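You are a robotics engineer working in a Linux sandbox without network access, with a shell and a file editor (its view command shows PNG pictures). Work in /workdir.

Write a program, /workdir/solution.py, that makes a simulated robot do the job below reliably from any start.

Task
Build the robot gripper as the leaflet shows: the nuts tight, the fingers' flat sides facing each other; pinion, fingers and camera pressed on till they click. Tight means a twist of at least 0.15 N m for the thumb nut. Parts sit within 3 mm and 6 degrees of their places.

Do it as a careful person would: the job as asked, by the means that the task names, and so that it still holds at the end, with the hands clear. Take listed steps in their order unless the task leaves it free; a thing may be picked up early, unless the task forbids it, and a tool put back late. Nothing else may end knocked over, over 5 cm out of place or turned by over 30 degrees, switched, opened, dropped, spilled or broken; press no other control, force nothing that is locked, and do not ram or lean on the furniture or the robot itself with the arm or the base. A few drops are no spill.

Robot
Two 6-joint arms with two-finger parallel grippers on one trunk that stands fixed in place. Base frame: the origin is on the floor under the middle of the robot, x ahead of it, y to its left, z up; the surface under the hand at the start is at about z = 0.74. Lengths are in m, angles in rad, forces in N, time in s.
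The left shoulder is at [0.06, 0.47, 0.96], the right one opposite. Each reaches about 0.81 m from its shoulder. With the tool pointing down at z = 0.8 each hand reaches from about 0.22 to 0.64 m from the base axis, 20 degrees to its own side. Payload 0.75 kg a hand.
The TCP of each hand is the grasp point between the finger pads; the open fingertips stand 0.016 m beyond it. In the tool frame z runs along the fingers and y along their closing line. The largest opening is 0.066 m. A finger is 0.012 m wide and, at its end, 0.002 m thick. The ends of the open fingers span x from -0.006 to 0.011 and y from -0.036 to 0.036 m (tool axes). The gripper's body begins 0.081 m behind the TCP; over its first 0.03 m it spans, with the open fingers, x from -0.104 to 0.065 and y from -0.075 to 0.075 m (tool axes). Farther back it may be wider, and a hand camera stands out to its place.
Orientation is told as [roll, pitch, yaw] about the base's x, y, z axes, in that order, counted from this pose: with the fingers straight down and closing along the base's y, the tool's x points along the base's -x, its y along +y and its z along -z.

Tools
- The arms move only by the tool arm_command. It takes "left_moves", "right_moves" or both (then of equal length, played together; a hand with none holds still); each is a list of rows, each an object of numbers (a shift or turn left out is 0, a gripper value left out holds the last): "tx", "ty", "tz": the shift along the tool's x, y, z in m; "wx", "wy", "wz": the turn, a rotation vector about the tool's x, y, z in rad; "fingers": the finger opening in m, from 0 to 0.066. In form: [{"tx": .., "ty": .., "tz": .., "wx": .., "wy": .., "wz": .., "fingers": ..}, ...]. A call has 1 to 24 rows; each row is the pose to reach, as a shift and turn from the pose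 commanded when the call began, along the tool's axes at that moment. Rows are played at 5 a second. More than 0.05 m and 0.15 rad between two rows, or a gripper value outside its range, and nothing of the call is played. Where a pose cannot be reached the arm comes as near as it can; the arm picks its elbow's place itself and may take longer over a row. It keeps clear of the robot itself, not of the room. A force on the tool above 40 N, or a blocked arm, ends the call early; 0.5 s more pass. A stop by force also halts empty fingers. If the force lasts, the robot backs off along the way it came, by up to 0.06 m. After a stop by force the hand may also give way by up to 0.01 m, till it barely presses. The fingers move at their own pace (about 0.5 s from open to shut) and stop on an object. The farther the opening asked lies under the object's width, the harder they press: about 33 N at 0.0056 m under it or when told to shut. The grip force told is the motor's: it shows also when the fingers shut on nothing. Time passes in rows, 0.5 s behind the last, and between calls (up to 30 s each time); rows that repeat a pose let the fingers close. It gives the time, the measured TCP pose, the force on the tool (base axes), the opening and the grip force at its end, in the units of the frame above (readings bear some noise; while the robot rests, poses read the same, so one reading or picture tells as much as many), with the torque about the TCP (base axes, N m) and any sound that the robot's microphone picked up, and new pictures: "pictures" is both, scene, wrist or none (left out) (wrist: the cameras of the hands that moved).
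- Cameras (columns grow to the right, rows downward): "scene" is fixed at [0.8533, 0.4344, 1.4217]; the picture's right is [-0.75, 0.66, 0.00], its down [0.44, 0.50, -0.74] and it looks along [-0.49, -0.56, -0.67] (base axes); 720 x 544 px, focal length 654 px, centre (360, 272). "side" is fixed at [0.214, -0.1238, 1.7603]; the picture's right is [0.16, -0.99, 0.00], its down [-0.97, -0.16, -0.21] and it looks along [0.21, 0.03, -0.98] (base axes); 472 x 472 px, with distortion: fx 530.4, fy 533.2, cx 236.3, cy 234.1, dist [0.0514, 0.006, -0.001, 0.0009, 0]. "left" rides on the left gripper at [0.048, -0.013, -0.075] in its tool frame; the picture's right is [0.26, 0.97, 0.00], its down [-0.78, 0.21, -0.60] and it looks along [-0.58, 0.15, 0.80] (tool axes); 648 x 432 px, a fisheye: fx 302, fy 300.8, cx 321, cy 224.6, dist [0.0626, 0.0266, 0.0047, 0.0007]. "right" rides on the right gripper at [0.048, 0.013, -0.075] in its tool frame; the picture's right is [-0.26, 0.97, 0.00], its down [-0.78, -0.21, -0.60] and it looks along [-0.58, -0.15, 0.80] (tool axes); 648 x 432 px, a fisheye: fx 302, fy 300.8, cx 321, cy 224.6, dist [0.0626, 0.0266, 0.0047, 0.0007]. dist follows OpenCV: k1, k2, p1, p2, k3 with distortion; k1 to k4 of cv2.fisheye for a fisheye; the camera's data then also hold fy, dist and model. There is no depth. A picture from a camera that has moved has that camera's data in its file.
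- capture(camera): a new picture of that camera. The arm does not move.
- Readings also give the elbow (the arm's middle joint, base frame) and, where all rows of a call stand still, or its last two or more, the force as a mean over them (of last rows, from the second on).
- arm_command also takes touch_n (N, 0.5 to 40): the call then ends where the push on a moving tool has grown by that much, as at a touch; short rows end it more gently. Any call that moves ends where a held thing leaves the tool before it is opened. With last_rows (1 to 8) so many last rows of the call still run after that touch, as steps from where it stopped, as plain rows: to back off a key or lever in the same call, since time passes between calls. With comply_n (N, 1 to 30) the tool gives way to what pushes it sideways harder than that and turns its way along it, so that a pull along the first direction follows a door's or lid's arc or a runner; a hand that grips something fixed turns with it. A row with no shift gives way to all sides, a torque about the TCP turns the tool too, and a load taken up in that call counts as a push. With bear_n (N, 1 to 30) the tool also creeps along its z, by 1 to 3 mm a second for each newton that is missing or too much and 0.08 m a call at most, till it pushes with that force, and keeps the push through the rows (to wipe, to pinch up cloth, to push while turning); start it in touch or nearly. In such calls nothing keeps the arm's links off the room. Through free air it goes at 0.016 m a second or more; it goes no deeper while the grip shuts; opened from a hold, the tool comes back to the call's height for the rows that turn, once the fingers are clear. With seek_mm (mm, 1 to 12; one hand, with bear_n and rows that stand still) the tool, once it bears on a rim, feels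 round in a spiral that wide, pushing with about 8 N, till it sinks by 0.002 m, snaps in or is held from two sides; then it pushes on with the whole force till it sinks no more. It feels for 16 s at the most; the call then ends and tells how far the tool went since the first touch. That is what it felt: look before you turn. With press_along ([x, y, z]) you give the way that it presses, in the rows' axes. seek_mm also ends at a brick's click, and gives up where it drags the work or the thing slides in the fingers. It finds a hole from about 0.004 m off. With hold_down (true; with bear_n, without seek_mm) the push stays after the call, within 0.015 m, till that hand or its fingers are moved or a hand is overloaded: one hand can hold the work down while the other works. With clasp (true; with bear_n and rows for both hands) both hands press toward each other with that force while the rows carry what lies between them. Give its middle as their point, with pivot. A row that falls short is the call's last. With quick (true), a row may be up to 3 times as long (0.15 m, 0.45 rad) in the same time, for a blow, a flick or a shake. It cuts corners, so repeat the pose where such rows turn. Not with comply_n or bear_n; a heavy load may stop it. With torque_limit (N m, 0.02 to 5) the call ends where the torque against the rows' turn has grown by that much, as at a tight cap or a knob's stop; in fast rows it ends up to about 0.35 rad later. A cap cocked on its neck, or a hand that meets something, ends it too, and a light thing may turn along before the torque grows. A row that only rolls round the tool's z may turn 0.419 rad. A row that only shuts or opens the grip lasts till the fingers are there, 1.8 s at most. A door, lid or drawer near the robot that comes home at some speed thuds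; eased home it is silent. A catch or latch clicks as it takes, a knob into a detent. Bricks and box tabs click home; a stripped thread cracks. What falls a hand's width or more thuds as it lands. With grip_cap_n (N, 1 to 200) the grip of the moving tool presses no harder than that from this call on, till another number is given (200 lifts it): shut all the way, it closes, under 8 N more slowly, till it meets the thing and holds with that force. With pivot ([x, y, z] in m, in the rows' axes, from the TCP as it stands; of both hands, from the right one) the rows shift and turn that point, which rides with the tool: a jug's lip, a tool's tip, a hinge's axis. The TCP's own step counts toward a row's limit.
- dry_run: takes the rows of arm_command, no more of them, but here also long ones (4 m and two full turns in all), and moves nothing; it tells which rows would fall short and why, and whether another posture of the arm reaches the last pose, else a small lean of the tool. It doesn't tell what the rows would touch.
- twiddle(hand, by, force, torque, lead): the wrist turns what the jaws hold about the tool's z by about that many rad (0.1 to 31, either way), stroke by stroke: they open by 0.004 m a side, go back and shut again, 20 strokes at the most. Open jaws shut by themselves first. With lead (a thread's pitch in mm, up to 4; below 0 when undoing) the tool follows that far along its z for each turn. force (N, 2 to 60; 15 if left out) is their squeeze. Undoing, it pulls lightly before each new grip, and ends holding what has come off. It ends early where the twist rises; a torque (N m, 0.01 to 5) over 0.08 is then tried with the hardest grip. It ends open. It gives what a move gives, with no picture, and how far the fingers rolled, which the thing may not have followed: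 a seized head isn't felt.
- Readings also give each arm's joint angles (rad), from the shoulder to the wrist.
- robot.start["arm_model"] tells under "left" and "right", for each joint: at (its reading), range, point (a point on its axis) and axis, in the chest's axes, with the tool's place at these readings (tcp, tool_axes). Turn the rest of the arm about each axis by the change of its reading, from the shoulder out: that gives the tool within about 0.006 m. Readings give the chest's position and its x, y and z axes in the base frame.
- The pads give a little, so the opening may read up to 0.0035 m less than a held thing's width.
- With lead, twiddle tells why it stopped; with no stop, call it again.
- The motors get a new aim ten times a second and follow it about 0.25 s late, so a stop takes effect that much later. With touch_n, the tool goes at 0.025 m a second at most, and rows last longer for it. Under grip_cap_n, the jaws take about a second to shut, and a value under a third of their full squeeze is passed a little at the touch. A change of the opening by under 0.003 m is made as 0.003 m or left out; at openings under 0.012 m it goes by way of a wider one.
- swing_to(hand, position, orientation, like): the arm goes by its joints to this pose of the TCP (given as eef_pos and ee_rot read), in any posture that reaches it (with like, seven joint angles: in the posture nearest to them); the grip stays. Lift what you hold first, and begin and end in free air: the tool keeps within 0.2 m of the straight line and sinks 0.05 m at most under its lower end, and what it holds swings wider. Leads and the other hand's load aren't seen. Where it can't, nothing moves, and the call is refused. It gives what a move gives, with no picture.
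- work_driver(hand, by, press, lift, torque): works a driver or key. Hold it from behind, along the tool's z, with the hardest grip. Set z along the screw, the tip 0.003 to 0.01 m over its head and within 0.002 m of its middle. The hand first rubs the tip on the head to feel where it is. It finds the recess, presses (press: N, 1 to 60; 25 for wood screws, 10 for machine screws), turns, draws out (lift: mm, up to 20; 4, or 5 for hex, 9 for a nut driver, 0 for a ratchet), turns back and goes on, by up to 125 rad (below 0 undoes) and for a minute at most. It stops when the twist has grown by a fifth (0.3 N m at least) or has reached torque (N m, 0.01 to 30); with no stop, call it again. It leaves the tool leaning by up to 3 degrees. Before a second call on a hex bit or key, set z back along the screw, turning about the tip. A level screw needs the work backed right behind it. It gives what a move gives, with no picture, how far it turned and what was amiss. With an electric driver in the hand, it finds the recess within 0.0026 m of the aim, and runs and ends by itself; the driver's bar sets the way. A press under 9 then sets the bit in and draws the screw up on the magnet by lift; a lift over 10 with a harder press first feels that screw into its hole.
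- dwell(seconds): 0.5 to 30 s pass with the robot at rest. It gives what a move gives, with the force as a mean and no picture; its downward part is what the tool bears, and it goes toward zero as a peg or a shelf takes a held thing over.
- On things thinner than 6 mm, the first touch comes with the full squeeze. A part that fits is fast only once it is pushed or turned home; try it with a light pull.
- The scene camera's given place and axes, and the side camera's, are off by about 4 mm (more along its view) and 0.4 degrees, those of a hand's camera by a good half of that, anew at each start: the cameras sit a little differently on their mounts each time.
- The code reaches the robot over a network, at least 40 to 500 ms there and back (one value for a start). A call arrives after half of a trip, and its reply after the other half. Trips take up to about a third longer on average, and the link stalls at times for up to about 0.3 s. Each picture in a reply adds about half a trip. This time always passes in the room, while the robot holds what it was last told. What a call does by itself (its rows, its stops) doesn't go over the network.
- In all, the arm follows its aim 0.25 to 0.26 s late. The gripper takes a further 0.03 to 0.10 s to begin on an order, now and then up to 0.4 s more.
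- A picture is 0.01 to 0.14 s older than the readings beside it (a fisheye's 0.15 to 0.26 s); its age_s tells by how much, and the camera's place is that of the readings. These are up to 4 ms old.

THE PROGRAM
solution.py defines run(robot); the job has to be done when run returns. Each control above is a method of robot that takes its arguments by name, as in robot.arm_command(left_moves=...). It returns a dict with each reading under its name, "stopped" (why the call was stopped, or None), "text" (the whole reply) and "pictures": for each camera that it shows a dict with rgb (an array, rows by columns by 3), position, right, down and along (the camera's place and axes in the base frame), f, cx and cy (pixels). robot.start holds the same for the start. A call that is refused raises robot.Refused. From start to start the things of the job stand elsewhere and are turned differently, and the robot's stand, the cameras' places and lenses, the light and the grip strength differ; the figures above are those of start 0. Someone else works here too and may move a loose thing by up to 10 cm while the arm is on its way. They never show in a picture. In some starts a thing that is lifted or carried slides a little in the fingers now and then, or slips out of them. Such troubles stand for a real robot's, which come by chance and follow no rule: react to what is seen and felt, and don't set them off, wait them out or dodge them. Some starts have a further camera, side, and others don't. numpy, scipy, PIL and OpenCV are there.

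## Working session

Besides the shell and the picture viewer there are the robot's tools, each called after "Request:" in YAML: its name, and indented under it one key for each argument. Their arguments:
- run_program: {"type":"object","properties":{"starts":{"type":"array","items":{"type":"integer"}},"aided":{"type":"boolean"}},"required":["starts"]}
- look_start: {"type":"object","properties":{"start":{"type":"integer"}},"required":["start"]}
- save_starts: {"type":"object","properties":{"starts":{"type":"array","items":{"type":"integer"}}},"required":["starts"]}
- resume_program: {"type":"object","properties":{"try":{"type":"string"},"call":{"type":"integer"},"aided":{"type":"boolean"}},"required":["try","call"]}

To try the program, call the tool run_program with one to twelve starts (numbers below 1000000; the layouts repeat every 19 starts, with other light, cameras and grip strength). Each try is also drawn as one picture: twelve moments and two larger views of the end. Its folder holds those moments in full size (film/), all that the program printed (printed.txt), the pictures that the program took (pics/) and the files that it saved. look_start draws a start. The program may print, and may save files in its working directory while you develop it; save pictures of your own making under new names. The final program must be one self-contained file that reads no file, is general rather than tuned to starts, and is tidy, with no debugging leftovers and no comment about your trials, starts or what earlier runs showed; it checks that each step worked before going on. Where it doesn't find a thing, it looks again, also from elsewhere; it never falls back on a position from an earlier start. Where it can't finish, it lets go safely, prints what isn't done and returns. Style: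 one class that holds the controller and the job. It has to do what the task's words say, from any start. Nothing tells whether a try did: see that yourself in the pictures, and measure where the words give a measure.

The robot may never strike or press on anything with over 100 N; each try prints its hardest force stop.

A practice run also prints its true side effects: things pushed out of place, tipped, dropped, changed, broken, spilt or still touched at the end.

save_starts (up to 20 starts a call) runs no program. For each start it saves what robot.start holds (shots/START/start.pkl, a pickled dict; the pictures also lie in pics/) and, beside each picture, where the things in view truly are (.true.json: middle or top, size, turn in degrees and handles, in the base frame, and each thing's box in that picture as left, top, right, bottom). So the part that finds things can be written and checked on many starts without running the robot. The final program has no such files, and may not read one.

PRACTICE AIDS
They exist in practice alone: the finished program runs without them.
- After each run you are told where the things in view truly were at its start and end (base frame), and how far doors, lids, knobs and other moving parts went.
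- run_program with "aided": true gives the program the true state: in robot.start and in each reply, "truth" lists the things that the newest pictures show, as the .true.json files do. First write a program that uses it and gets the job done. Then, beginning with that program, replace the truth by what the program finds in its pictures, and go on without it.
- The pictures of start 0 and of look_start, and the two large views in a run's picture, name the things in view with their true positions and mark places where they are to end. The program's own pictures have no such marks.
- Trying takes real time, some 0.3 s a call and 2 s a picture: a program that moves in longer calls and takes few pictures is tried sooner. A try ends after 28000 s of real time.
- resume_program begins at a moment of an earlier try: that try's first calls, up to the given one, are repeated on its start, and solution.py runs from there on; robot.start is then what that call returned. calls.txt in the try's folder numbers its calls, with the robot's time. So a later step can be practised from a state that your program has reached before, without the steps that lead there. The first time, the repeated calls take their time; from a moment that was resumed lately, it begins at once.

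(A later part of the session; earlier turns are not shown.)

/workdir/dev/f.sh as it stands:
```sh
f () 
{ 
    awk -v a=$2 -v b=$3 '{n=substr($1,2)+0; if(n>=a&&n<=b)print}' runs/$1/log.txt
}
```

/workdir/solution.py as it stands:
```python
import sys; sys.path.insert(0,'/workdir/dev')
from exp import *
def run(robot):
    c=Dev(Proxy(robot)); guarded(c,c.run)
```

Request:
run_program:
  starts: [108,109,111,113,116,119,131,133,134,137,139,141]

```text
start 108: the program ran to its end; ended at 1891 s after 664 calls; force stops 0; side effects: none; picture: runs/046_start108/film.png
truly, at the start (base frame, m): servo middle [0.352, -0.091, 0.776], turned 10.0 degrees; rack track middle [0.349, 0.191, 0.758], turned -47.0 degrees; rack middle [0.322, -0.188, 0.763], turned 4.0 degrees; keeper strip middle [0.506, 0.115, 0.764], turned -90.0 degrees; fingertip pad middle [0.394, -0.399, 0.761], turned 37.0 degrees; rack middle [0.401, -0.214, 0.763], turned 163.0 degrees; keeper strip middle [0.552, 0.115, 0.764], turned -90.0 degrees; fingertip pad middle [0.304, -0.313, 0.761], turned 4.0 degrees; pinion middle [0.455, 0.128, 0.758], turned 25.0 degrees; finger middle [0.433, -0.255, 0.782], turned -90.0 degrees; finger middle [0.433, -0.31, 0.782], turned -90.0 degrees; thumb nut middle [0.474, -0.374, 0.758], turned -23.0 degrees; thumb nut middle [0.528, -0.179, 0.758], turned 170.0 degrees; thumb nut middle [0.605, -0.121, 0.748], turned 73.0 degrees; thumb nut middle [0.393, -0.456, 0.758], turned -168.0 degrees; wrist camera middle [0.566, -0.076, 0.771], turned -137.0 degrees
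truly, at the end (base frame, m): servo middle [0.464, -0.11, 0.782], turned -90.0 degrees; rack track middle [0.464, -0.099, 0.8], turned -90.0 degrees; rack middle [0.46, -0.087, 0.811], turned -90.0 degrees; keeper strip middle [0.486, -0.099, 0.809], turned -90.0 degrees; fingertip pad middle [0.464, -0.071, 0.874], turned -90.0 degrees; rack middle [0.469, -0.11, 0.811], turned 91.0 degrees; keeper strip middle [0.442, -0.099, 0.809], turned -90.0 degrees; fingertip pad middle [0.464, -0.127, 0.874], turned -89.0 degrees; pinion middle [0.464, -0.099, 0.809], turned 27.0 degrees; finger middle [0.465, -0.131, 0.848], turned 90.0 degrees; finger middle [0.464, -0.066, 0.848], turned -90.0 degrees; thumb nut middle [0.486, -0.161, 0.819], turned -42.0 degrees; thumb nut middle [0.486, -0.037, 0.819], turned -95.0 degrees; thumb nut middle [0.441, -0.037, 0.819], turned 79.0 degrees; thumb nut middle [0.441, -0.161, 0.819], turned -134.0 degrees; wrist camera middle [0.415, -0.099, 0.781], turned 89.0 degrees
done 16 troubles 1 calls 664 time 1891

start 109: the program ran to its end; ended at 1681 s after 635 calls; force stops 0; side effects: none; picture: runs/046_start109/film.png
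truly, at the start (base frame, m): servo middle [0.573, -0.148, 0.776], turned -58.0 degrees; rack track middle [0.36, 0.315, 0.758], turned 97.0 degrees; rack middle [0.335, -0.046, 0.763], turned -36.0 degrees; keeper strip middle [0.506, 0.215, 0.764], turned -90.0 degrees; fingertip pad middle [0.391, -0.182, 0.761], turned -173.0 degrees; rack middle [0.566, -0.386, 0.752], turned -170.0 degrees; keeper strip middle [0.552, 0.215, 0.764], turned -90.0 degrees; fingertip pad middle [0.291, -0.337, 0.761], turned 63.0 degrees; pinion middle [0.479, 0.343, 0.758], turned 80.0 degrees; finger middle [0.433, -0.155, 0.782], turned -90.0 degrees; finger middle [0.433, -0.21, 0.782], turned -90.0 degrees; thumb nut middle [0.574, 0.059, 0.758], turned -115.0 degrees; thumb nut middle [0.539, -0.075, 0.758], turned -59.0 degrees; thumb nut middle [0.419, -0.254, 0.758], turned 115.0 degrees; thumb nut middle [0.473, -0.343, 0.758], turned 109.0 degrees; wrist camera middle [0.304, 0.078, 0.771], turned 44.0 degrees
truly, at the end (base frame, m): servo middle [0.464, -0.01, 0.782], turned -90.0 degrees; rack track middle [0.463, 0.001, 0.8], turned -90.0 degrees; rack middle [0.468, -0.01, 0.811], turned 90.0 degrees; keeper strip middle [0.485, 0.0, 0.809], turned -90.0 degrees; fingertip pad middle [0.463, -0.027, 0.874], turned 90.0 degrees; rack middle [0.459, 0.01, 0.811], turned -90.0 degrees; keeper strip middle [0.441, 0.0, 0.809], turned -90.0 degrees; fingertip pad middle [0.463, 0.026, 0.874], turned -90.0 degrees; pinion middle [0.464, 0.001, 0.809], turned 107.0 degrees; finger middle [0.463, -0.031, 0.848], turned 90.0 degrees; finger middle [0.463, 0.031, 0.848], turned -90.0 degrees; thumb nut middle [0.486, 0.062, 0.819], turned -90.0 degrees; thumb nut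 middle [0.441, 0.062, 0.819], turned -40.0 degrees; thumb nut middle [0.486, -0.062, 0.819], turned 146.0 degrees; thumb nut middle [0.441, -0.062, 0.819], turned -92.0 degrees; wrist camera middle [0.414, 0.001, 0.781], turned -90.0 degrees
done 16 troubles 0 calls 635 time 1681

start 111: the program ran to its end; ended at 1728 s after 677 calls; force stops 0; side effects: none; picture: runs/046_start111/film.png
truly, at the start (base frame, m): servo middle [0.386, 0.023, 0.776], turned 28.0 degrees; rack track middle [0.383, 0.098, 0.758], turned -171.0 degrees; rack middle [0.524, -0.389, 0.763], turned 37.0 degrees; keeper strip middle [0.506, 0.065, 0.764], turned -90.0 degrees; fingertip pad middle [0.549, -0.144, 0.761], turned -135.0 degrees; rack middle [0.592, -0.523, 0.754], turned -74.0 degrees; keeper strip middle [0.552, 0.065, 0.764], turned -90.0 degrees; fingertip pad middle [0.535, -0.238, 0.761], turned -113.0 degrees; pinion middle [0.408, -0.027, 0.758], turned -131.0 degrees; finger middle [0.433, -0.305, 0.782], turned -90.0 degrees; finger middle [0.433, -0.36, 0.782], turned -90.0 degrees; thumb nut middle [0.481, -0.285, 0.758], turned -23.0 degrees; thumb nut middle [0.349, -0.144, 0.758], turned 9.0 degrees; thumb nut middle [0.295, -0.294, 0.758], turned 103.0 degrees; thumb nut middle [0.39, -0.521, 0.75], turned 115.0 degrees; wrist camera middle [0.495, -0.049, 0.771], turned 5.0 degrees
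truly, at the end (base frame, m): servo middle [0.464, -0.159, 0.782], turned -90.0 degrees; rack track middle [0.465, -0.148, 0.8], turned -90.0 degrees; rack middle [0.469, -0.161, 0.811], turned 90.0 degrees; keeper strip middle [0.487, -0.149, 0.809], turned -90.0 degrees; fingertip pad middle [0.465, -0.121, 0.874], turned 90.0 degrees; rack middle [0.46, -0.138, 0.811], turned -90.0 degrees; keeper strip middle [0.442, -0.148, 0.809], turned -90.0 degrees; fingertip pad middle [0.465, -0.177, 0.874], turned -89.0 degrees; pinion middle [0.464, -0.148, 0.809], turned -134.0 degrees; finger middle [0.465, -0.182, 0.848], turned 90.0 degrees; finger middle [0.465, -0.117, 0.848], turned -90.0 degrees; thumb nut middle [0.487, -0.211, 0.819], turned 4.0 degrees; thumb nut middle [0.487, -0.087, 0.819], turned 81.0 degrees; thumb nut middle [0.442, -0.087, 0.819], turned 75.0 degrees; thumb nut middle [0.442, -0.211, 0.819], turned 140.0 degrees; wrist camera middle [0.415, -0.149, 0.781], turned -90.0 degrees
done 16 troubles 1 calls 677 time 1728

start 113: the program ran to its end; ended at 1831 s after 654 calls; force stops 0; side effects: none; picture: runs/046_start113/film.png
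truly, at the start (base frame, m): servo middle [0.353, 0.353, 0.776], turned 156.0 degrees; rack track middle [0.349, 0.18, 0.758], turned -113.0 degrees; rack middle [0.56, -0.225, 0.763], turned 153.0 degrees; keeper strip middle [0.506, 0.215, 0.764], turned -90.0 degrees; fingertip pad middle [0.37, -0.031, 0.761], turned -169.0 degrees; rack middle [0.313, -0.365, 0.763], turned 108.0 degrees; keeper strip middle [0.552, 0.215, 0.764], turned -90.0 degrees; fingertip pad middle [0.444, -0.28, 0.761], turned 59.0 degrees; pinion middle [0.603, 0.114, 0.748], turned 59.0 degrees; finger middle [0.433, -0.155, 0.782], turned -90.0 degrees; finger middle [0.433, -0.21, 0.782], turned -90.0 degrees; thumb nut middle [0.311, -0.294, 0.758], turned -112.0 degrees; thumb nut middle [0.373, -0.319, 0.758], turned 147.0 degrees; thumb nut middle [0.371, 0.051, 0.758], turned 30.0 degrees; thumb nut middle [0.364, -0.108, 0.758], turned -71.0 degrees; wrist camera middle [0.423, 0.291, 0.771], turned 42.0 degrees
truly, at the end (base frame, m): servo middle [0.464, -0.01, 0.782], turned -90.0 degrees; rack track middle [0.464, 0.001, 0.8], turned -90.0 degrees; rack middle [0.468, -0.01, 0.811], turned 90.0 degrees; keeper strip middle [0.486, 0.001, 0.809], turned -90.0 degrees; fingertip pad middle [0.463, -0.027, 0.874], turned -90.0 degrees; rack middle [0.459, 0.012, 0.811], turned -90.0 degrees; keeper strip middle [0.442, 0.001, 0.809], turned -90.0 degrees; fingertip pad middle [0.464, 0.028, 0.874], turned -90.0 degrees; pinion middle [0.464, 0.001, 0.809], turned 114.0 degrees; finger middle [0.463, -0.031, 0.848], turned 90.0 degrees; finger middle [0.464, 0.033, 0.848], turned -90.0 degrees; thumb nut middle [0.441, -0.062, 0.819], turned -115.0 degrees; thumb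 nut middle [0.441, 0.062, 0.819], turned -70.0 degrees; thumb nut middle [0.486, 0.062, 0.819], turned 180.0 degrees; thumb nut middle [0.486, -0.062, 0.819], turned 35.0 degrees; wrist camera middle [0.414, 0.001, 0.781], turned 90.0 degrees
done 16 troubles 1 calls 654 time 1831

start 116: the program ran to its end; ended at 1843 s after 719 calls; force stops 0; side effects: none; picture: runs/046_start116/film.png
truly, at the start (base frame, m): servo middle [0.552, -0.09, 0.776], turned -47.0 degrees; rack track middle [0.325, -0.013, 0.758], turned 81.0 degrees; rack middle [0.355, -0.255, 0.763], turned 104.0 degrees; keeper strip middle [0.506, 0.115, 0.764], turned -90.0 degrees; fingertip pad middle [0.309, -0.353, 0.761], turned -86.0 degrees; rack middle [0.585, -0.407, 0.763], turned -22.0 degrees; keeper strip middle [0.552, 0.115, 0.764], turned -90.0 degrees; fingertip pad middle [0.594, -0.362, 0.749], turned 86.0 degrees; pinion middle [0.377, 0.191, 0.758], turned 111.0 degrees; finger middle [0.433, -0.255, 0.782], turned -90.0 degrees; finger middle [0.433, -0.31, 0.782], turned -90.0 degrees; thumb nut middle [0.497, -0.229, 0.758], turned -56.0 degrees; thumb nut middle [0.45, -0.418, 0.758], turned 49.0 degrees; thumb nut middle [0.488, -0.346, 0.758], turned 152.0 degrees; thumb nut middle [0.354, -0.444, 0.758], turned -118.0 degrees; wrist camera middle [0.491, 0.229, 0.771], turned -134.0 degrees
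truly, at the end (base frame, m): servo middle [0.464, -0.11, 0.782], turned -90.0 degrees; rack track middle [0.464, -0.1, 0.8], turned -90.0 degrees; rack middle [0.468, -0.11, 0.811], turned 90.0 degrees; keeper strip middle [0.486, -0.099, 0.809], turned -90.0 degrees; fingertip pad middle [0.464, -0.071, 0.874], turned 89.0 degrees; rack middle [0.46, -0.087, 0.811], turned -90.0 degrees; keeper strip middle [0.442, -0.099, 0.809], turned -90.0 degrees; fingertip pad middle [0.464, -0.126, 0.874], turned 90.0 degrees; pinion middle [0.464, -0.099, 0.809], turned -173.0 degrees; finger middle [0.464, -0.131, 0.848], turned 90.0 degrees; finger middle [0.464, -0.066, 0.848], turned -90.0 degrees; thumb nut middle [0.486, -0.037, 0.819], turned 85.0 degrees; thumb nut middle [0.441, -0.037, 0.819], turned 25.0 degrees; thumb nut middle [0.486, -0.161, 0.819], turned 115.0 degrees; thumb nut middle [0.441, -0.161, 0.819], turned -136.0 degrees; wrist camera middle [0.414, -0.099, 0.781], turned 90.0 degrees
done 16 troubles 2 calls 719 time 1842

start 119: the program ran to its end; ended at 1887 s after 706 calls; force stops 1, the hardest at 40 N; side effects: none; picture: runs/046_start119/film.png
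truly, at the start (base frame, m): servo middle [0.444, 0.032, 0.776], turned -175.0 degrees; rack track middle [0.348, 0.213, 0.758], turned -101.0 degrees; rack middle [0.562, -0.385, 0.763], turned -75.0 degrees; keeper strip middle [0.506, 0.115, 0.764], turned -90.0 degrees; fingertip pad middle [0.344, -0.221, 0.761], turned -52.0 degrees; rack middle [0.465, -0.352, 0.763], turned 14.0 degrees; keeper strip middle [0.552, 0.115, 0.764], turned -90.0 degrees; fingertip pad middle [0.387, -0.36, 0.761], turned -72.0 degrees; pinion middle [0.457, 0.133, 0.758], turned -112.0 degrees; finger middle [0.433, -0.255, 0.782], turned -90.0 degrees; finger middle [0.433, -0.31, 0.782], turned -90.0 degrees; thumb nut middle [0.525, -0.213, 0.758], turned 46.0 degrees; thumb nut middle [0.554, -0.109, 0.758], turned -105.0 degrees; thumb nut middle [0.373, -0.448, 0.758], turned -84.0 degrees; thumb nut middle [0.321, -0.453, 0.758], turned -81.0 degrees; wrist camera middle [0.583, -0.039, 0.761], turned -86.0 degrees
truly, at the end (base frame, m): servo middle [0.465, -0.109, 0.782], turned -90.0 degrees; rack track middle [0.465, -0.098, 0.8], turned 90.0 degrees; rack middle [0.461, -0.087, 0.811], turned -90.0 degrees; keeper strip middle [0.488, -0.098, 0.809], turned -90.0 degrees; fingertip pad middle [0.465, -0.127, 0.874], turned -90.0 degrees; rack middle [0.47, -0.11, 0.811], turned 90.0 degrees; keeper strip middle [0.443, -0.098, 0.809], turned -90.0 degrees; fingertip pad middle [0.465, -0.071, 0.874], turned -89.0 degrees; pinion middle [0.465, -0.098, 0.809], turned -50.0 degrees; finger middle [0.465, -0.131, 0.848], turned 90.0 degrees; finger middle [0.465, -0.066, 0.848], turned -90.0 degrees; thumb nut middle [0.487, -0.037, 0.819], turned -162.0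 degrees; thumb nut middle [0.487, -0.161, 0.819], turned -56.0 degrees; thumb nut middle [0.442, -0.037, 0.819], turned 97.0 degrees; thumb nut middle [0.442, -0.161, 0.819], turned -105.0 degrees; wrist camera middle [0.415, -0.099, 0.781], turned -90.0 degrees
done 16 troubles 2 calls 706 time 1887

start 131: the program ran to its end; ended at 1945 s after 644 calls; force stops 0; side effects: none; picture: runs/046_start131/film.png
truly, at the start (base frame, m): servo middle [0.331, -0.031, 0.776], turned 92.0 degrees; rack track middle [0.317, 0.27, 0.758], turned 81.0 degrees; rack middle [0.404, -0.261, 0.763], turned 30.0 degrees; keeper strip middle [0.506, 0.215, 0.764], turned -90.0 degrees; fingertip pad middle [0.483, -0.3, 0.761], turned 6.0 degrees; rack middle [0.364, -0.332, 0.763], turned -170.0 degrees; keeper strip middle [0.552, 0.215, 0.764], turned -90.0 degrees; fingertip pad middle [0.596, -0.023, 0.746], turned 108.0 degrees; pinion middle [0.309, 0.019, 0.758], turned -149.0 degrees; finger middle [0.433, -0.155, 0.782], turned -90.0 degrees; finger middle [0.433, -0.21, 0.782], turned -90.0 degrees; thumb nut middle [0.551, 0.046, 0.758], turned 120.0 degrees; thumb nut middle [0.49, -0.238, 0.758], turned -124.0 degrees; thumb nut middle [0.331, -0.278, 0.758], turned -71.0 degrees; thumb nut middle [0.549, -0.375, 0.75], turned 175.0 degrees; wrist camera middle [0.388, 0.193, 0.771], turned 138.0 degrees
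truly, at the end (base frame, m): servo middle [0.464, -0.011, 0.782], turned -91.0 degrees; rack track middle [0.464, 0.0, 0.8], turned -90.0 degrees; rack middle [0.469, -0.012, 0.811], turned 90.0 degrees; keeper strip middle [0.487, 0.0, 0.809], turned 90.0 degrees; fingertip pad middle [0.465, 0.027, 0.874], turned -91.0 degrees; rack middle [0.46, 0.011, 0.811], turned -90.0 degrees; keeper strip middle [0.442, 0.0, 0.809], turned -90.0 degrees; fingertip pad middle [0.464, -0.029, 0.874], turned -90.0 degrees; pinion middle [0.464, 0.0, 0.809], turned 90.0 degrees; finger middle [0.464, -0.033, 0.848], turned 90.0 degrees; finger middle [0.465, 0.032, 0.848], turned -91.0 degrees; thumb nut middle [0.486, 0.062, 0.819], turned 162.0 degrees; thumb nut middle [0.486, -0.062, 0.819], turned -24.0 degrees; thumb nut middle [0.441, 0.062, 0.819], turned -102.0 degrees; thumb nut middle [0.441, -0.062, 0.819], turned -118.0 degrees; wrist camera middle [0.414, 0.0, 0.781], turned 90.0 degrees
done 16 troubles 0 calls 644 time 1945

start 133: the program ran to its end; ended at 1947 s after 708 calls; force stops 0; side effects: none; picture: runs/046_start133/film.png
truly, at the start (base frame, m): servo middle [0.559, -0.009, 0.776], turned 127.0 degrees; rack track middle [0.348, 0.115, 0.758], turned -90.0 degrees; rack middle [0.328, -0.158, 0.763], turned 104.0 degrees; keeper strip middle [0.506, 0.115, 0.764], turned -90.0 degrees; fingertip pad middle [0.375, -0.343, 0.761], turned -147.0 degrees; rack middle [0.359, -0.423, 0.763], turned -11.0 degrees; keeper strip middle [0.552, 0.115, 0.764], turned -90.0 degrees; fingertip pad middle [0.294, -0.239, 0.761], turned -22.0 degrees; pinion middle [0.386, 0.238, 0.758], turned 90.0 degrees; finger middle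 [0.433, -0.255, 0.782], turned -90.0 degrees; finger middle [0.433, -0.31, 0.782], turned -90.0 degrees; thumb nut middle [0.538, -0.343, 0.758], turned -116.0 degrees; thumb nut middle [0.54, -0.073, 0.758], turned -53.0 degrees; thumb nut middle [0.478, -0.407, 0.758], turned 142.0 degrees; thumb nut middle [0.526, -0.242, 0.758], turned -81.0 degrees; wrist camera middle [0.476, 0.259, 0.771], turned 28.0 degrees
truly, at the end (base frame, m): servo middle [0.464, -0.11, 0.782], turned -90.0 degrees; rack track middle [0.464, -0.099, 0.8], turned -90.0 degrees; rack middle [0.469, -0.11, 0.811], turned 90.0 degrees; keeper strip middle [0.487, -0.098, 0.809], turned 90.0 degrees; fingertip pad middle [0.464, -0.071, 0.874], turned 90.0 degrees; rack middle [0.46, -0.087, 0.811], turned -90.0 degrees; keeper strip middle [0.442, -0.098, 0.809], turned -90.0 degrees; fingertip pad middle [0.464, -0.126, 0.874], turned -90.0 degrees; pinion middle [0.464, -0.099, 0.809], turned 77.0 degrees; finger middle [0.464, -0.131, 0.848], turned 90.0 degrees; finger middle [0.465, -0.066, 0.848], turned -90.0 degrees; thumb nut middle [0.441, -0.037, 0.819], turned 6.0 degrees; thumb nut middle [0.486, -0.037, 0.819], turned 60.0 degrees; thumb nut middle [0.442, -0.161, 0.819], turned 119.0 degrees; thumb nut middle [0.487, -0.161, 0.819], turned -101.0 degrees; wrist camera middle [0.415, -0.099, 0.781], turned -90.0 degrees
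done 16 troubles 2 calls 708 time 1947

start 134: the program ran to its end; ended at 2580 s after 823 calls; force stops 1, the hardest at 40 N; side effects: none; picture: runs/046_start134/film.png
truly, at the start (base frame, m): servo middle [0.569, 0.023, 0.776], turned -12.0 degrees; rack track middle [0.39, 0.254, 0.758], turned 120.0 degrees; rack middle [0.366, -0.229, 0.763], turned -174.0 degrees; keeper strip middle [0.506, 0.215, 0.764], turned -90.0 degrees; fingertip pad middle [0.484, -0.101, 0.761], turned -32.0 degrees; rack middle [0.313, -0.333, 0.763], turned 71.0 degrees; keeper strip middle [0.552, 0.215, 0.764], turned -90.0 degrees; fingertip pad middle [0.385, -0.29, 0.761], turned 174.0 degrees; pinion middle [0.362, 0.382, 0.748], turned -176.0 degrees; finger middle [0.433, -0.155, 0.782], turned -90.0 degrees; finger middle [0.433, -0.21, 0.782], turned -90.0 degrees; thumb nut middle [0.468, -0.373, 0.748], turned 99.0 degrees; thumb nut middle [0.576, -0.174, 0.758], turned -94.0 degrees; thumb nut middle [0.557, -0.075, 0.758], turned -79.0 degrees; thumb nut middle [0.507, -0.344, 0.758], turned 103.0 degrees; wrist camera middle [0.416, 0.124, 0.771], turned -71.0 degrees
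truly, at the end (base frame, m): servo middle [0.464, -0.011, 0.782], turned -91.0 degrees; rack track middle [0.465, 0.0, 0.8], turned 90.0 degrees; rack middle [0.469, -0.011, 0.811], turned 90.0 degrees; keeper strip middle [0.487, 0.0, 0.809], turned 90.0 degrees; fingertip pad middle [0.464, -0.027, 0.874], turned -90.0 degrees; rack middle [0.46, 0.01, 0.811], turned -90.0 degrees; keeper strip middle [0.442, 0.0, 0.809], turned 90.0 degrees; fingertip pad middle [0.465, 0.027, 0.874], turned 90.0 degrees; pinion middle [0.464, 0.0, 0.809], turned 108.0 degrees; finger middle [0.465, -0.032, 0.848], turned 90.0 degrees; finger middle [0.465, 0.031, 0.848], turned -90.0 degrees; thumb nut middle [0.442, -0.062, 0.819], turned 165.0 degrees; thumb nut middle [0.487, -0.062, 0.819], turned -68.0 degrees; thumb nut middle [0.487, 0.062, 0.819], turned -71.0 degrees; thumb nut middle [0.442, 0.062, 0.819], turned -132.0 degrees; wrist camera middle [0.415, 0.001, 0.78], turned 90.0 degrees
done 16 troubles 4 calls 823 time 2580

start 137: the program ran to its end; ended at 2338 s after 803 calls; force stops 0; side effects: none; picture: runs/046_start137/film.png
truly, at the start (base frame, m): servo middle [0.566, 0.211, 0.776], turned -162.0 degrees; rack track middle [0.39, 0.471, 0.757], turned 75.0 degrees; rack middle [0.373, -0.065, 0.763], turned 100.0 degrees; keeper strip middle [0.506, 0.315, 0.764], turned -90.0 degrees; fingertip pad middle [0.533, 0.075, 0.761], turned 82.0 degrees; rack middle [0.324, 0.08, 0.763], turned -128.0 degrees; keeper strip middle [0.552, 0.315, 0.764], turned -90.0 degrees; fingertip pad middle [0.324, -0.16, 0.761], turned -101.0 degrees; pinion middle [0.52, 0.422, 0.758], turned -47.0 degrees; finger middle [0.433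, -0.055, 0.782], turned -90.0 degrees; finger middle [0.433, -0.11, 0.782], turned -90.0 degrees; thumb nut middle [0.416, 0.0, 0.758], turned 85.0 degrees; thumb nut middle [0.476, -0.197, 0.758], turned 18.0 degrees; thumb nut middle [0.47, -0.094, 0.758], turned -18.0 degrees; thumb nut middle [0.289, -0.09, 0.758], turned 172.0 degrees; wrist camera middle [0.413, 0.311, 0.771], turned 138.0 degrees
truly, at the end (base frame, m): servo middle [0.464, 0.088, 0.782], turned -90.0 degrees; rack track middle [0.465, 0.099, 0.8], turned -90.0 degrees; rack middle [0.46, 0.11, 0.811], turned -91.0 degrees; keeper strip middle [0.487, 0.099, 0.809], turned 90.0 degrees; fingertip pad middle [0.465, 0.127, 0.874], turned 90.0 degrees; rack middle [0.469, 0.088, 0.811], turned 90.0 degrees; keeper strip middle [0.442, 0.099, 0.809], turned -90.0 degrees; fingertip pad middle [0.464, 0.071, 0.874], turned 90.0 degrees; pinion middle [0.465, 0.099, 0.809], turned -49.0 degrees; finger middle [0.465, 0.131, 0.848], turned -90.0 degrees; finger middle [0.464, 0.067, 0.848], turned 90.0 degrees; thumb nut middle [0.487, 0.161, 0.819], turned -115.0 degrees; thumb nut middle [0.442, 0.037, 0.819], turned -6.0 degrees; thumb nut middle [0.487, 0.037, 0.819], turned -112.0 degrees; thumb nut middle [0.442, 0.161, 0.819], turned 152.0 degrees; wrist camera middle [0.415, 0.099, 0.781], turned 90.0 degrees
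done 16 troubles 4 calls 803 time 2338

start 139: the program ran to its end; ended at 1696 s after 647 calls; force stops 0; side effects: none; picture: runs/046_start139/film.png
truly, at the start (base frame, m): servo middle [0.579, 0.176, 0.776], turned -25.0 degrees; rack track middle [0.413, 0.098, 0.758], turned -12.0 degrees; rack middle [0.415, -0.296, 0.763], turned 131.0 degrees; keeper strip middle [0.556, 0.065, 0.764], turned -90.0 degrees; fingertip pad middle [0.615, -0.402, 0.761], turned -179.0 degrees; rack middle [0.559, -0.379, 0.763], turned 84.0 degrees; keeper strip middle [0.602, 0.065, 0.764], turned -90.0 degrees; fingertip pad middle [0.496, -0.502, 0.761], turned 178.0 degrees; pinion middle [0.396, -0.065, 0.758], turned 19.0 degrees; finger middle [0.483, -0.305, 0.782], turned -90.0 degrees; finger middle [0.483, -0.36, 0.782], turned -90.0 degrees; thumb nut middle [0.611, -0.265, 0.758], turned 76.0 degrees; thumb nut middle [0.377, -0.357, 0.758], turned 143.0 degrees; thumb nut middle [0.432, -0.37, 0.758], turned 18.0 degrees; thumb nut middle [0.48, -0.259, 0.758], turned 56.0 degrees; wrist camera middle [0.433, -0.022, 0.771], turned 124.0 degrees
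truly, at the end (base frame, m): servo middle [0.514, -0.161, 0.782], turned -90.0 degrees; rack track middle [0.514, -0.149, 0.8], turned -90.0 degrees; rack middle [0.518, -0.162, 0.811], turned 90.0 degrees; keeper strip middle [0.536, -0.15, 0.809], turned 90.0 degrees; fingertip pad middle [0.513, -0.178, 0.874], turned -90.0 degrees; rack middle [0.509, -0.139, 0.811], turned -90.0 degrees; keeper strip middle [0.491, -0.15, 0.809], turned -89.0 degrees; fingertip pad middle [0.514, -0.122, 0.874], turned 90.0 degrees; pinion middle [0.514, -0.15, 0.809], turned 21.0 degrees; finger middle [0.513, -0.183, 0.848], turned 90.0 degrees; finger middle [0.514, -0.118, 0.848], turned -90.0 degrees; thumb nut middle [0.536, -0.211, 0.819], turned 50.0 degrees; thumb nut middle [0.491, -0.212, 0.819], turned -164.0 degrees; thumb nut middle [0.491, -0.088, 0.819], turned 16.0 degrees; thumb nut middle [0.536, -0.087, 0.819], turned -156.0 degrees; wrist camera middle [0.464, -0.15, 0.781], turned 89.0 degrees
done 16 troubles 0 calls 647 time 1696

start 141: the program ran to its end; ended at 1848 s after 692 calls; force stops 0; side effects: none; picture: runs/046_start141/film.png
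truly, at the start (base frame, m): servo middle [0.418, 0.178, 0.776], turned -108.0 degrees; rack track middle [0.353, 0.242, 0.758], turned 87.0 degrees; rack middle [0.316, -0.068, 0.763], turned -39.0 degrees; keeper strip middle [0.506, 0.115, 0.764], turned -90.0 degrees; fingertip pad middle [0.482, -0.258, 0.761], turned 41.0 degrees; rack middle [0.508, -0.361, 0.763], turned -163.0 degrees; keeper strip middle [0.552, 0.115, 0.764], turned -90.0 degrees; fingertip pad middle [0.604, -0.446, 0.749], turned 103.0 degrees; pinion middle [0.404, 0.016, 0.758], turned -102.0 degrees; finger middle [0.433, -0.255, 0.782], turned -90.0 degrees; finger middle [0.433, -0.31, 0.782], turned -90.0 degrees; thumb nut middle [0.356, -0.192, 0.758], turned 46.0 degrees; thumb nut middle [0.532, -0.055, 0.758], turned -99.0 degrees; thumb nut middle [0.536, -0.104, 0.758], turned 51.0 degrees; thumb nut middle [0.388, -0.361, 0.758], turned 80.0 degrees; wrist camera middle [0.466, 0.301, 0.751], turned 32.0 degrees
truly, at the end (base frame, m): servo middle [0.464, -0.11, 0.782], turned -90.0 degrees; rack track middle [0.463, -0.099, 0.8], turned 90.0 degrees; rack middle [0.468, -0.11, 0.811], turned 90.0 degrees; keeper strip middle [0.486, -0.099, 0.809], turned 90.0 degrees; fingertip pad middle [0.464, -0.127, 0.874], turned -89.0 degrees; rack middle [0.459, -0.087, 0.811], turned -90.0 degrees; keeper strip middle [0.441, -0.099, 0.809], turned -90.0 degrees; fingertip pad middle [0.463, -0.071, 0.874], turned -90.0 degrees; pinion middle [0.464, -0.099, 0.809], turned -105.0 degrees; finger middle [0.464, -0.131, 0.848], turned 90.0 degrees; finger middle [0.463, -0.066, 0.848], turned -90.0 degrees; thumb nut middle [0.486, -0.037, 0.819], turned 129.0 degrees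; thumb nut middle [0.441, -0.161, 0.819], turned -131.0 degrees; thumb nut middle [0.441, -0.037, 0.819], turned -10.0 degrees; thumb nut middle [0.486, -0.161, 0.819], turned 98.0 degrees; wrist camera middle [0.415, -0.1, 0.781], turned 90.0 degrees
done 16 troubles 1 calls 692 time 1848
```

```bash
cd /workdir && cp tmp/final_044.py solution.py; grep TROUBLE runs/046*/log.txt | sed 's/runs.046_start//;s/.log.txt//' | cut -c1-200; grep -h -i "force" runs/046_start119/calls.log runs/046_start134/calls.log | cut -c1-260 | head
```

```text
108:[119 330] TROUBLE the fingers did not close on the pinion as they should
111:[203 518] TROUBLE the keeper does not go on
113:[377 1039] TROUBLE the nut is not where it was seen
116:[87 220] TROUBLE the fingers did not close on the pinion as they should
116:[140 351] TROUBLE the rack does not go on
119:[125 346] TROUBLE the fingers did not close on the pinion as they should
119:[161 420] TROUBLE the pinion does not go home
133:[116 308] TROUBLE the fingers did not close on the pinion as they should
133:[673 1852] TROUBLE the hand met something beside the camera
134:[69 215] TROUBLE the track slipped out of the fingers
134:[102 327] TROUBLE no grip takes the track to its place
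134:[147 514] TROUBLE no grip takes the track to its place
134:[212 793] TROUBLE the right arm was stopped: stopped in row 1 (right hand): the force on the tool passed its limit at 40 N (the readings are from after the stop); the commanded pose is now the mea
137:[71 221] TROUBLE the track slipped out of the fingers
137:[194 558] TROUBLE the nut slipped out of the fingers
137:[631 1880] TROUBLE the finger does not go on
137:[686 2028] TROUBLE the pad is not where it was seen
141:[256 636] TROUBLE the hand met something beside the nut
143 392.4 arm_command ['stops so far: 1, the hardest at 40 N', 'stopped in row 4 (right hand): the force on the tool passed its limit at 40 N (the readings are from after the stop); the commanded pose is now the measured one']
211 792.3 arm_command ['stops so far: 1, the hardest at 40 N', 'stopped in row 1 (right hand): the force on the tool passed its limit at 40 N (the readings are from after the stop); the commanded pose is now the measured one']
```

```bash
cd /workdir && . dev/f.sh; f 046_start134 55 225 | grep -v "assembly\|anchor" | cut -c1-190
```

```text
[55 182]   hold sup 0.46 n 316 in 0.50 [-0.3  0.6  0.1  0.1  0.3  0.2] #12
[55 182] TRY servo 2 [-0.2  0.3] aim [0. 0.] z -5.5 [0.2 0.4 0.2] enc 794.3 Fz 2.7 bias [-0.9 -0.8  1.8] 
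[57 186] SINK left -0.1 F [-2.4  4.6 10.7] [ 0 17 -1  6 -8 -5] 
[58 188] PRESS 10 dz -0.4 F [ 1.5 -2.9  9. ] 
[59 189]   hold sup 0.47 n 311 in 0.20 [-0.2  0.3  0.1 -0.2  0.2  0.2] #14
[59 189] HOME [-0.2  0.   0.5] [-0.5  0.6  0.2] F [-6.1  5.2  0.3] False
[62 193] PLACED servo sup 0.59 n 340 fill 0.35 [ 0.2 -0.8  0.1] [ 0.1 -0.1 -0.2] #17
[62 193] DONE 0 servo cpu 27 mem 227
[62 193] ck done0 62
[63 197] inspect track 1.15 rival 0.96 tilt 0 [-74. 255.   8.] #18
[63 197] MOVE track left final [15, 15] elbow [np.float64(1.54), np.float64(0.69)] w 60 [0. 0. 8.]
[64 201] hover 1.18 [ 0.1 -0.5 -0.2 -0.1  0.6 -0. ] #19
[65 204] down [0.3 1.1 0.2 0.1 0.1 0.1]
[66 205] shut left [ 0.5  0.8  0.6 -0.   0.1  0.1] open 59.0 of 60.0 32.5
[67 207]   hold sup 0.83 n 834 in 0.88 [-0.   0.2 -0.3 -0.1 -0.2  0.1] #20
[67 207] ck held1 67
[69 215] TROUBLE the track slipped out of the fingers
[84 259] survey 10
[87 273] inspect track 0.47 rival 0.42 tilt 65 [ 29. 203.  43.] #21
[88 280] inspect track 0.63 rival 0.42 tilt 90 [ 43. 214.  -2.] #22
[90 291] inspect track 0.64 rival 0.41 tilt 90 [ 41. 216.  -5.] #23
[91 298] inspect keeper 1.05 rival 0.55 tilt 0 [ 89. 217.  14.] #24
[91 298] MOVE keeper left down [0, 0] elbow [np.float64(0.91), np.float64(1.69)] w 15 [0.  0.  3.5]
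[92 303] hover 0.89 [-0.5 -0.3 -0.2  0.1  0.1  0.1] #25
[93 305] down [-0.5 -0.1 -0.3  0.1 -0.1 -0.1]
[94 306] shut left [-0.3 -0.1  0.5  0.1 -0.1 -0.1] open 13.9 of 15.0 32.8
[95 308]   hold sup 0.71 n 213 in 0.85 [-0.1 -0.2 -1.3 -0.4 -0.2 -0.1] #26
[96 311]   hold sup 0.83 n 214 in 0.85 [ 0.1 -0.6 -0.4  0.1 -0.3  0. ] #27
[100 318] inspect track 0.73 rival 0.00 tilt 90 [ 41. 215. -13.] #28
[102 327] inspect track 0.84 rival 0.52 tilt 90 [ 43. 216. -13.] #29
[102 327] TROUBLE no grip takes the track to its place
[105 337] inspect keeper 0.65 rival 0.00 tilt 90 [153.  10.  -2.] #30
[107 345] inspect keeper 0.66 rival 0.56 tilt 90 [153.  -7.  -2.] #31
[110 358] inspect keeper 0.65 rival 0.00 tilt 90 [153.  -8.  -2.] #32
[111 370] inspect camera 0.89 rival 0.71 tilt 90 [-83.  63.  13.] #33
[114 379] inspect camera 0.91 rival 0.73 tilt 90 [-82.  62.  13.] #34
[114 379] MOVE camera left down [38, 45] elbow [np.float64(1.47), np.float64(0.98)] w 22 [ 0.  0. 22.]
[115 387] hover 0.83 [ 1.1 -0.4 -0.3  0.9  0.8 -1.2] #35
[116 389] down [-0.1 -0.1  0.3 -0.2 -0.2  0.1]
[117 390] shut left [ 0.9 -1.7  0.4  0.3 -0.   0.2] open 20.9 of 22.0 33.2
[118 392]   hold sup 0.55 n 247 in 0.91 [ 0.1  0.6  0.4 -1.1 -0.1  0.2] #36
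[120 402]   hold sup 0.51 n 247 in 0.91 [-0.1 -0.1  0.2 -0.6 -0.1  0.3] #37
[141 483] survey 12
[144 500] inspect track 0.54 rival 0.45 tilt 78 [ 48. 217. -14.] #38
[146 510] inspect track 0.42 rival 0.35 tilt 78 [ 48. 217. -13.] #39
[147 514] inspect track 0.61 rival 0.30 tilt 95 [ 39. 215. -15.] #40
[147 514] TROUBLE no grip takes the track to its place
[150 526] inspect keeper 0.63 rival 0.61 tilt 15 [153. 137.   2.] #41
[151 533] inspect keeper 0.63 rival 0.60 tilt 16 [156. 134.  -5.] #42
[152 540] inspect keeper 0.64 rival 0.63 tilt 28 [156. 137.  -4.] #43
[164 581] survey 10
[167 597] inspect track 0.59 rival 0.50 tilt 108 [ 43. 210.  13.] #44
[169 606] inspect track 0.44 rival 0.40 tilt 108 [ 43. 211.  14.] #45
[170 613] inspect track 0.47 rival 0.46 tilt 90 [ 47. 217.  18.] #46
[183 660] survey 11
[184 671] inspect track 0.55 rival 0.53 tilt 107 [134. -57.  70.] #47
[186 683] inspect track 0.50 rival 0.46 tilt 70 [155. -57.  10.] #48
[187 691] inspect track 0.46 rival 0.40 tilt 70 [155. -57.  11.] #49
[199 728] survey 10
[200 737] inspect track 0.72 rival 0.65 tilt 117 [42. 41. 45.] #50
[201 745] inspect track 0.91 rival 0.55 tilt 55 [47. 18. 31.] #51
[201 745] MOVE track right down [62, 29] elbow [np.float64(0.0), np.float64(1.25)] w 60 [ 0. 20.  8.]
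[204 770] hover 0.65 [-0.9  1.5  0.5  0.8  0.5  0.4] #52
[205 772] down [ 0.1  0.5  0.1 -0.2  0.2  0. ]
[206 774] shut right [ 1.3  0.2  0.5 -0.   0.2 -0.2] open 61.6 of 60.0 33.1
[207 776]   hold sup 0.81 n 762 in 0.50 [ 3.4 -1.4 -0.2  0.  -8.   5.5] #53
[212 793] TROUBLE the right arm was stopped: stopped in row 1 (right hand): the force on the tool passed its limit at 40 N (the readings are from after the stop); the commanded pose is now t
[215 802] inspect track 1.19 rival 0.98 tilt 0 [  73. -263.    8.] #54
[215 802] MOVE track right final [15, 15] elbow [np.float64(1.48), np.float64(0.7)] w 60 [ 0. 20.  8.]
[216 807] hover 1.14 [ 0.1  1.  -1.4  0.2 -0.1  0.3] #55
[217 809] down [ 0.  -1.4 -0.   0.3 -0.   0.3]
[218 811] shut right [-1.2 -0.1  0.2 -0.1 -0.1  0.3] open 59.0 of 60.0 33.0
[219 813]   hold sup 0.68 n 924 in 0.78 [ 0.2  0.2  2.3 -0.6 -0.6  0.4] #56
[219 813] ck held1 219
[220 817]   hold sup 0.71 n 929 in 0.82 [-0.1 -0.7 -0.2  0.1  0.1 -0.1] #57
[221 820]   hold sup 0.82 n 933 in 0.86 [-0.1 -1.1 -0.2  0.2  0.2 -0. ] #59
[221 820] TRY track 1 [-0.1  2.1] aim [0. 0.] z 6.7 [-0.7  0.4  0.3] enc 842.7 Fz 0.9 bias [ 0.1 -0.8  1.5] 
[222 823]   hold sup 0.82 n 933 in 0.86 [-0.   0.  -0.   0.1  0.  -0. ] #61
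[222 823] TRY track 2 [ 2.2 -0.2] aim [0. 0.] z 0.1 [ 0.3 -0.1 -0.6] enc 835.4 Fz 5.3 bias [-1.  -0.7  1.5] 
[223 826]   hold sup 0.83 n 933 in 0.86 [-0.   0.   0.   0.1 -0.1 -0. ] #63
[223 826] TRY track 3 [-0.1 -0.4] aim [0. 0.] z -5.0 [ 0.   0.1 -0.1] enc 830.5 Fz 3.3 bias [-1.  -0.5  1.5] 
```

```bash
cd /workdir && . dev/f.sh; f 046_start119 112 175 | grep -v "assembly\|anchor" | cut -c1-190; echo; f 046_start108 110 122 | cut -c1-190;  f 046_start116 78 90 | cut -c1-190;  f 046_start133 108 118 | cut -c1-190
```

```text
[113 318] down [ 0.6  1.  -0.2  0.   0.2 -0.2]
[114 319] shut left [ 1.1  1.   0.3  0.   0.3 -0.2] open 11.6 of 13.0 32.9
[115 321]   hold sup 0.50 n 100 in 0.69 [ 0.4 -0.5  0.1 -0.4 -0.2 -0. ] #41
[116 324]   hold sup 0.52 n 100 in 0.66 [ 0.  -0.  -0.1  0.3  0.2  0. ] #42
[120 331] inspect pinion 0.89 rival 0.64 tilt 0 [-137.  101.    8.] #43
[120 331] MOVE pinion right final [0, 0] elbow [np.float64(0.97), np.float64(0.91)] w 13 [ 0.  0. 13.]
[123 343] hover 0.97 [ 2.2  0.2 -0.4 -0.1  0.   0. ] #44
[124 345] down [-0.1 -1.1  0.4 -0.1  0.2 -0.2]
[125 346] shut right [ 0.  -1.7  1.7  0.1  0.4 -0.2] open 15.8 of 13.0 33.1
[125 346] TROUBLE the fingers did not close on the pinion as they should
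[128 350] inspect pinion 0.95 rival 0.70 tilt 0 [-136.  100.    8.] #45
[128 350] MOVE pinion right final [0, 0] elbow [np.float64(1.0), np.float64(0.94)] w 13 [ 0.  0. 13.]
[130 361] hover 0.92 [-0.7  0.2  0.4  0.   0.2 -0. ] #46
[131 363] down [-0.7 -0.2 -0.2  0.1 -0.1 -0. ]
[132 364] shut right [-1.1  0.4  1.  -0.  -0.2 -0.1] open 11.6 of 13.0 32.8
[133 366]   hold sup 0.54 n 120 in 0.64 [-0.3 -0.   0.1 -0.4  0.4  0. ] #47
[133 366] ck held2 133
[135 377]   hold sup 0.42 n 104 in 0.88 [-3.  -1.4 -4.  -2.3  3.2  0. ] #48
[136 381]   hold sup 0.37 n 111 in 0.87 [ 0.4  0.2  0.2  0.7 -1.2 -0. ] #50
[136 381] TRY pinion 1 [-0.7  0.2] aim [0. 0.] z 7.7 [ 1.1 -0.3 -0.1] enc 842.0 Fz 2.3 bias [0.6 0.1 0.9] 
[137 384]   hold sup 0.35 n 110 in 0.89 [-0.  -0.2 -0.2 -0.1 -0.1 -0. ] #52
[137 384] TRY pinion 2 [0.5 0.4] aim [0. 0.] z -3.9 [ 0.5 -0.1  0.2] enc 830.2 Fz 5.4 bias [ 0.3 -0.1  0.9] 
[138 385] SINK left 1.4 F [-0.9 -0.7  8.6] [  2  22  11   2 -10   0] 
[139 387] PRESS 14 dz -0.6 F [-0.1  0.7 13.1] 
[140 388] PRESS 21 dz -0.9 F [-2.7 -3.6 17.9] 
[141 390] PRESS 27 dz -1.5 F [ 4.3  3.6 25.8] 
[142 391] PRESS 32 dz -1.9 F [ 5.1  4.2 32. ] 
[144 393] PRESS 36 dz 0.2 F [-5.  -5.  -1.5] 
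[146 397]   hold sup 0.33 n 115 in 0.84 [ 0.3  0.4  1.1 -0.3  0.9 -0. ] #54
[146 397] TRY pinion 3 [-1.1 -0.1] aim [-0.2  0. ] z -4.3 [-1.   0.2 -0.1] enc 829.5 Fz 5.0 bias [ 0.5 -0.1  0.9] 
[147 399] SINK left 1.0 F [-1.3 -1.9  9. ] [ 0 22  9  2 -7 -3] 
[148 400] PRESS 14 dz -0.4 F [ 1.3  1.1 13.4] 
[149 402] PRESS 21 dz -0.5 F [ 0.9  1.1 19. ] 
[150 403] PRESS 27 dz -0.9 F [ 8.9  7.2 27.4] 
[151 405] PRESS 32 dz -1.0 F [ 5.2  5.1 30.6] 
[152 406] PRESS 36 dz -1.3 F [-2.9 -1.7 31.9] 
[153 408] PRESS 36 dz -1.4 F [-2.1 -2.1 31.8] 
[155 412]   hold sup 0.39 n 117 in 0.86 [ 0.5  0.4  1.5 -0.3  1.1 -0. ] #56
[155 412] TRY pinion 4 [-0. -0.] aim [ 0.  -0.2] z -4.3 [-1.   0.6  0. ] enc 830.0 Fz 2.9 bias [ 0.5 -0.2  0.9] 
[156 413] SINK left 1.0 F [-1.5 -2.1  8.3] [ 2 22  9  2 -7 -1] 
[157 415] PRESS 14 dz -0.6 F [ 6.3  6.7 13.6] 
[158 416] PRESS 21 dz -0.9 F [ 1.2  0.9 18.6] 
[159 418] PRESS 27 dz -1.2 F [ 3.9  3.6 25.4] 
[160 419] PRESS 32 dz -1.6 F [ 9.4  9.6 33.3] 
[161 420] TROUBLE the pinion does not go home
[167 431] inspect pinion 0.93 rival 0.67 tilt 0 [-124.  -46.    8.] #58
[167 431] MOVE pinion right final [0, 0] elbow [np.float64(1.61), np.float64(0.92)] w 13 [ 0.  0. 13.]
[169 442] hover 0.87 [-0.2  0.7 -0.4 -0.  -0.2 -0. ] #59
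[170 444] down [ 0.1  1.1  0.2 -0.1 -0.1  0.2]
[171 445] shut right [ 0.1  1.3  0.7 -0.1 -0.1  0.2] open 11.2 of 13.0 32.7
[172 447]   hold sup 0.54 n 101 in 0.61 [-0.5  0.7  0.2 -0.1 -0.1  0. ] #60
[172 447] ck held2 172
[173 450]   hold sup 0.55 n 101 in 0.74 [-0.   0.   0.   0.3  0.1  0. ] #61
[174 453]   hold sup 0.49 n 101 in 0.76 [ 0.1 -0.1 -0.2 -0.7 -0.7  0. ] #63
[174 453] TRY pinion 1 [-1.1  0.6] aim [0. 0.] z 8.4 [-0.8 -1.3 -0.1] enc 838.8 Fz 3.3 bias [ 1.  -0.6  0.3] 
[175 456]   hold sup 0.53 n 100 in 0.73 [-0.1  0.1 -0.2 -0.2 -0.3  0. ] #65
[175 456] TRY pinion 2 [1.  0.6] aim [0. 0.] z -0.8 [ 0.1 -0.8 -0.1] enc 829.0 Fz 12.7 bias [ 0.4 -1.   0.3] 

[112 311] inspect pinion 0.94 rival 0.68 tilt 1 [-135.  101.    8.] #44
[112 311] MOVE pinion right final [1, 0] elbow [np.float64(0.93), np.float64(0.84)] w 13 [ 0.  0. 13.]
[114 319] anchor right True [ 0  1 -1  0  2  0]
[115 323] hover 0.91 [-0.2 -1.6 -0.7 -0.   0.2 -0. ] #45
[116 326] down [ 2.3 -0.   2.8 -0.1  0.5  0.2]
[118 329] down [-0.1  1.9  0.4 -0.1  0.   0. ]
[119 330] shut right [ 1.1  1.6  1.9 -0.3  0.5  0. ] open 16.4 of 13.0 33.1
[119 330] TROUBLE the fingers did not close on the pinion as they should
[122 335] inspect pinion 0.91 rival 0.66 tilt 0 [-136.  100.    8.] #46
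[122 335] MOVE pinion right final [0, 0] elbow [np.float64(0.96), np.float64(0.87)] w 13 [ 0.  0. 13.]
[78 200]   hold sup 0.57 n 107 in 0.66 [ 0.2 -0.  -0.  -0.3 -0.6  0. ] #34
[82 206] inspect pinion 0.94 rival 0.66 tilt 0 [-135.  100.    8.] #35
[82 206] MOVE pinion right final [0, 0] elbow [np.float64(0.91), np.float64(0.83)] w 13 [ 0.  0. 13.]
[84 213] anchor right True [0 0 0 0 0 0]
[85 217] hover 0.94 [ 1.9  1.5 -0.   0.4 -0.3 -0. ] #36
[86 219] down [ 0.4 -0.6  1.   0.3 -0.   0.1]
[87 220] shut right [ 0.4 -0.8  2.1  0.3  0.1  0. ] open 15.9 of 13.0 33.2
[87 220] TROUBLE the fingers did not close on the pinion as they should
[90 224] inspect pinion 0.95 rival 0.67 tilt 1 [-134.  101.    8.] #37
[90 224] MOVE pinion right final [1, 0] elbow [np.float64(0.93), np.float64(0.86)] w 13 [ 0.  0. 13.]
[109 294] anchor right True [0 0 0 0 0 0]
[110 298] hover 0.93 [ 0.8 -0.5 -1.1 -0.1 -0.2  0. ] #40
[111 300] down [ 1.6  0.5  2.  -0.2  0.2  0.1]
[113 304] down [-1.5 -1.  -1.9 -0.  -0.4  0.1]
[115 307] down [ 1.2  0.8  2.3 -0.1  0.4  0.1]
[116 308] shut right [1.  0.7 2.5 0.1 0.3 0.1] open 15.7 of 13.0 29.0
[116 308] TROUBLE the fingers did not close on the pinion as they should
```

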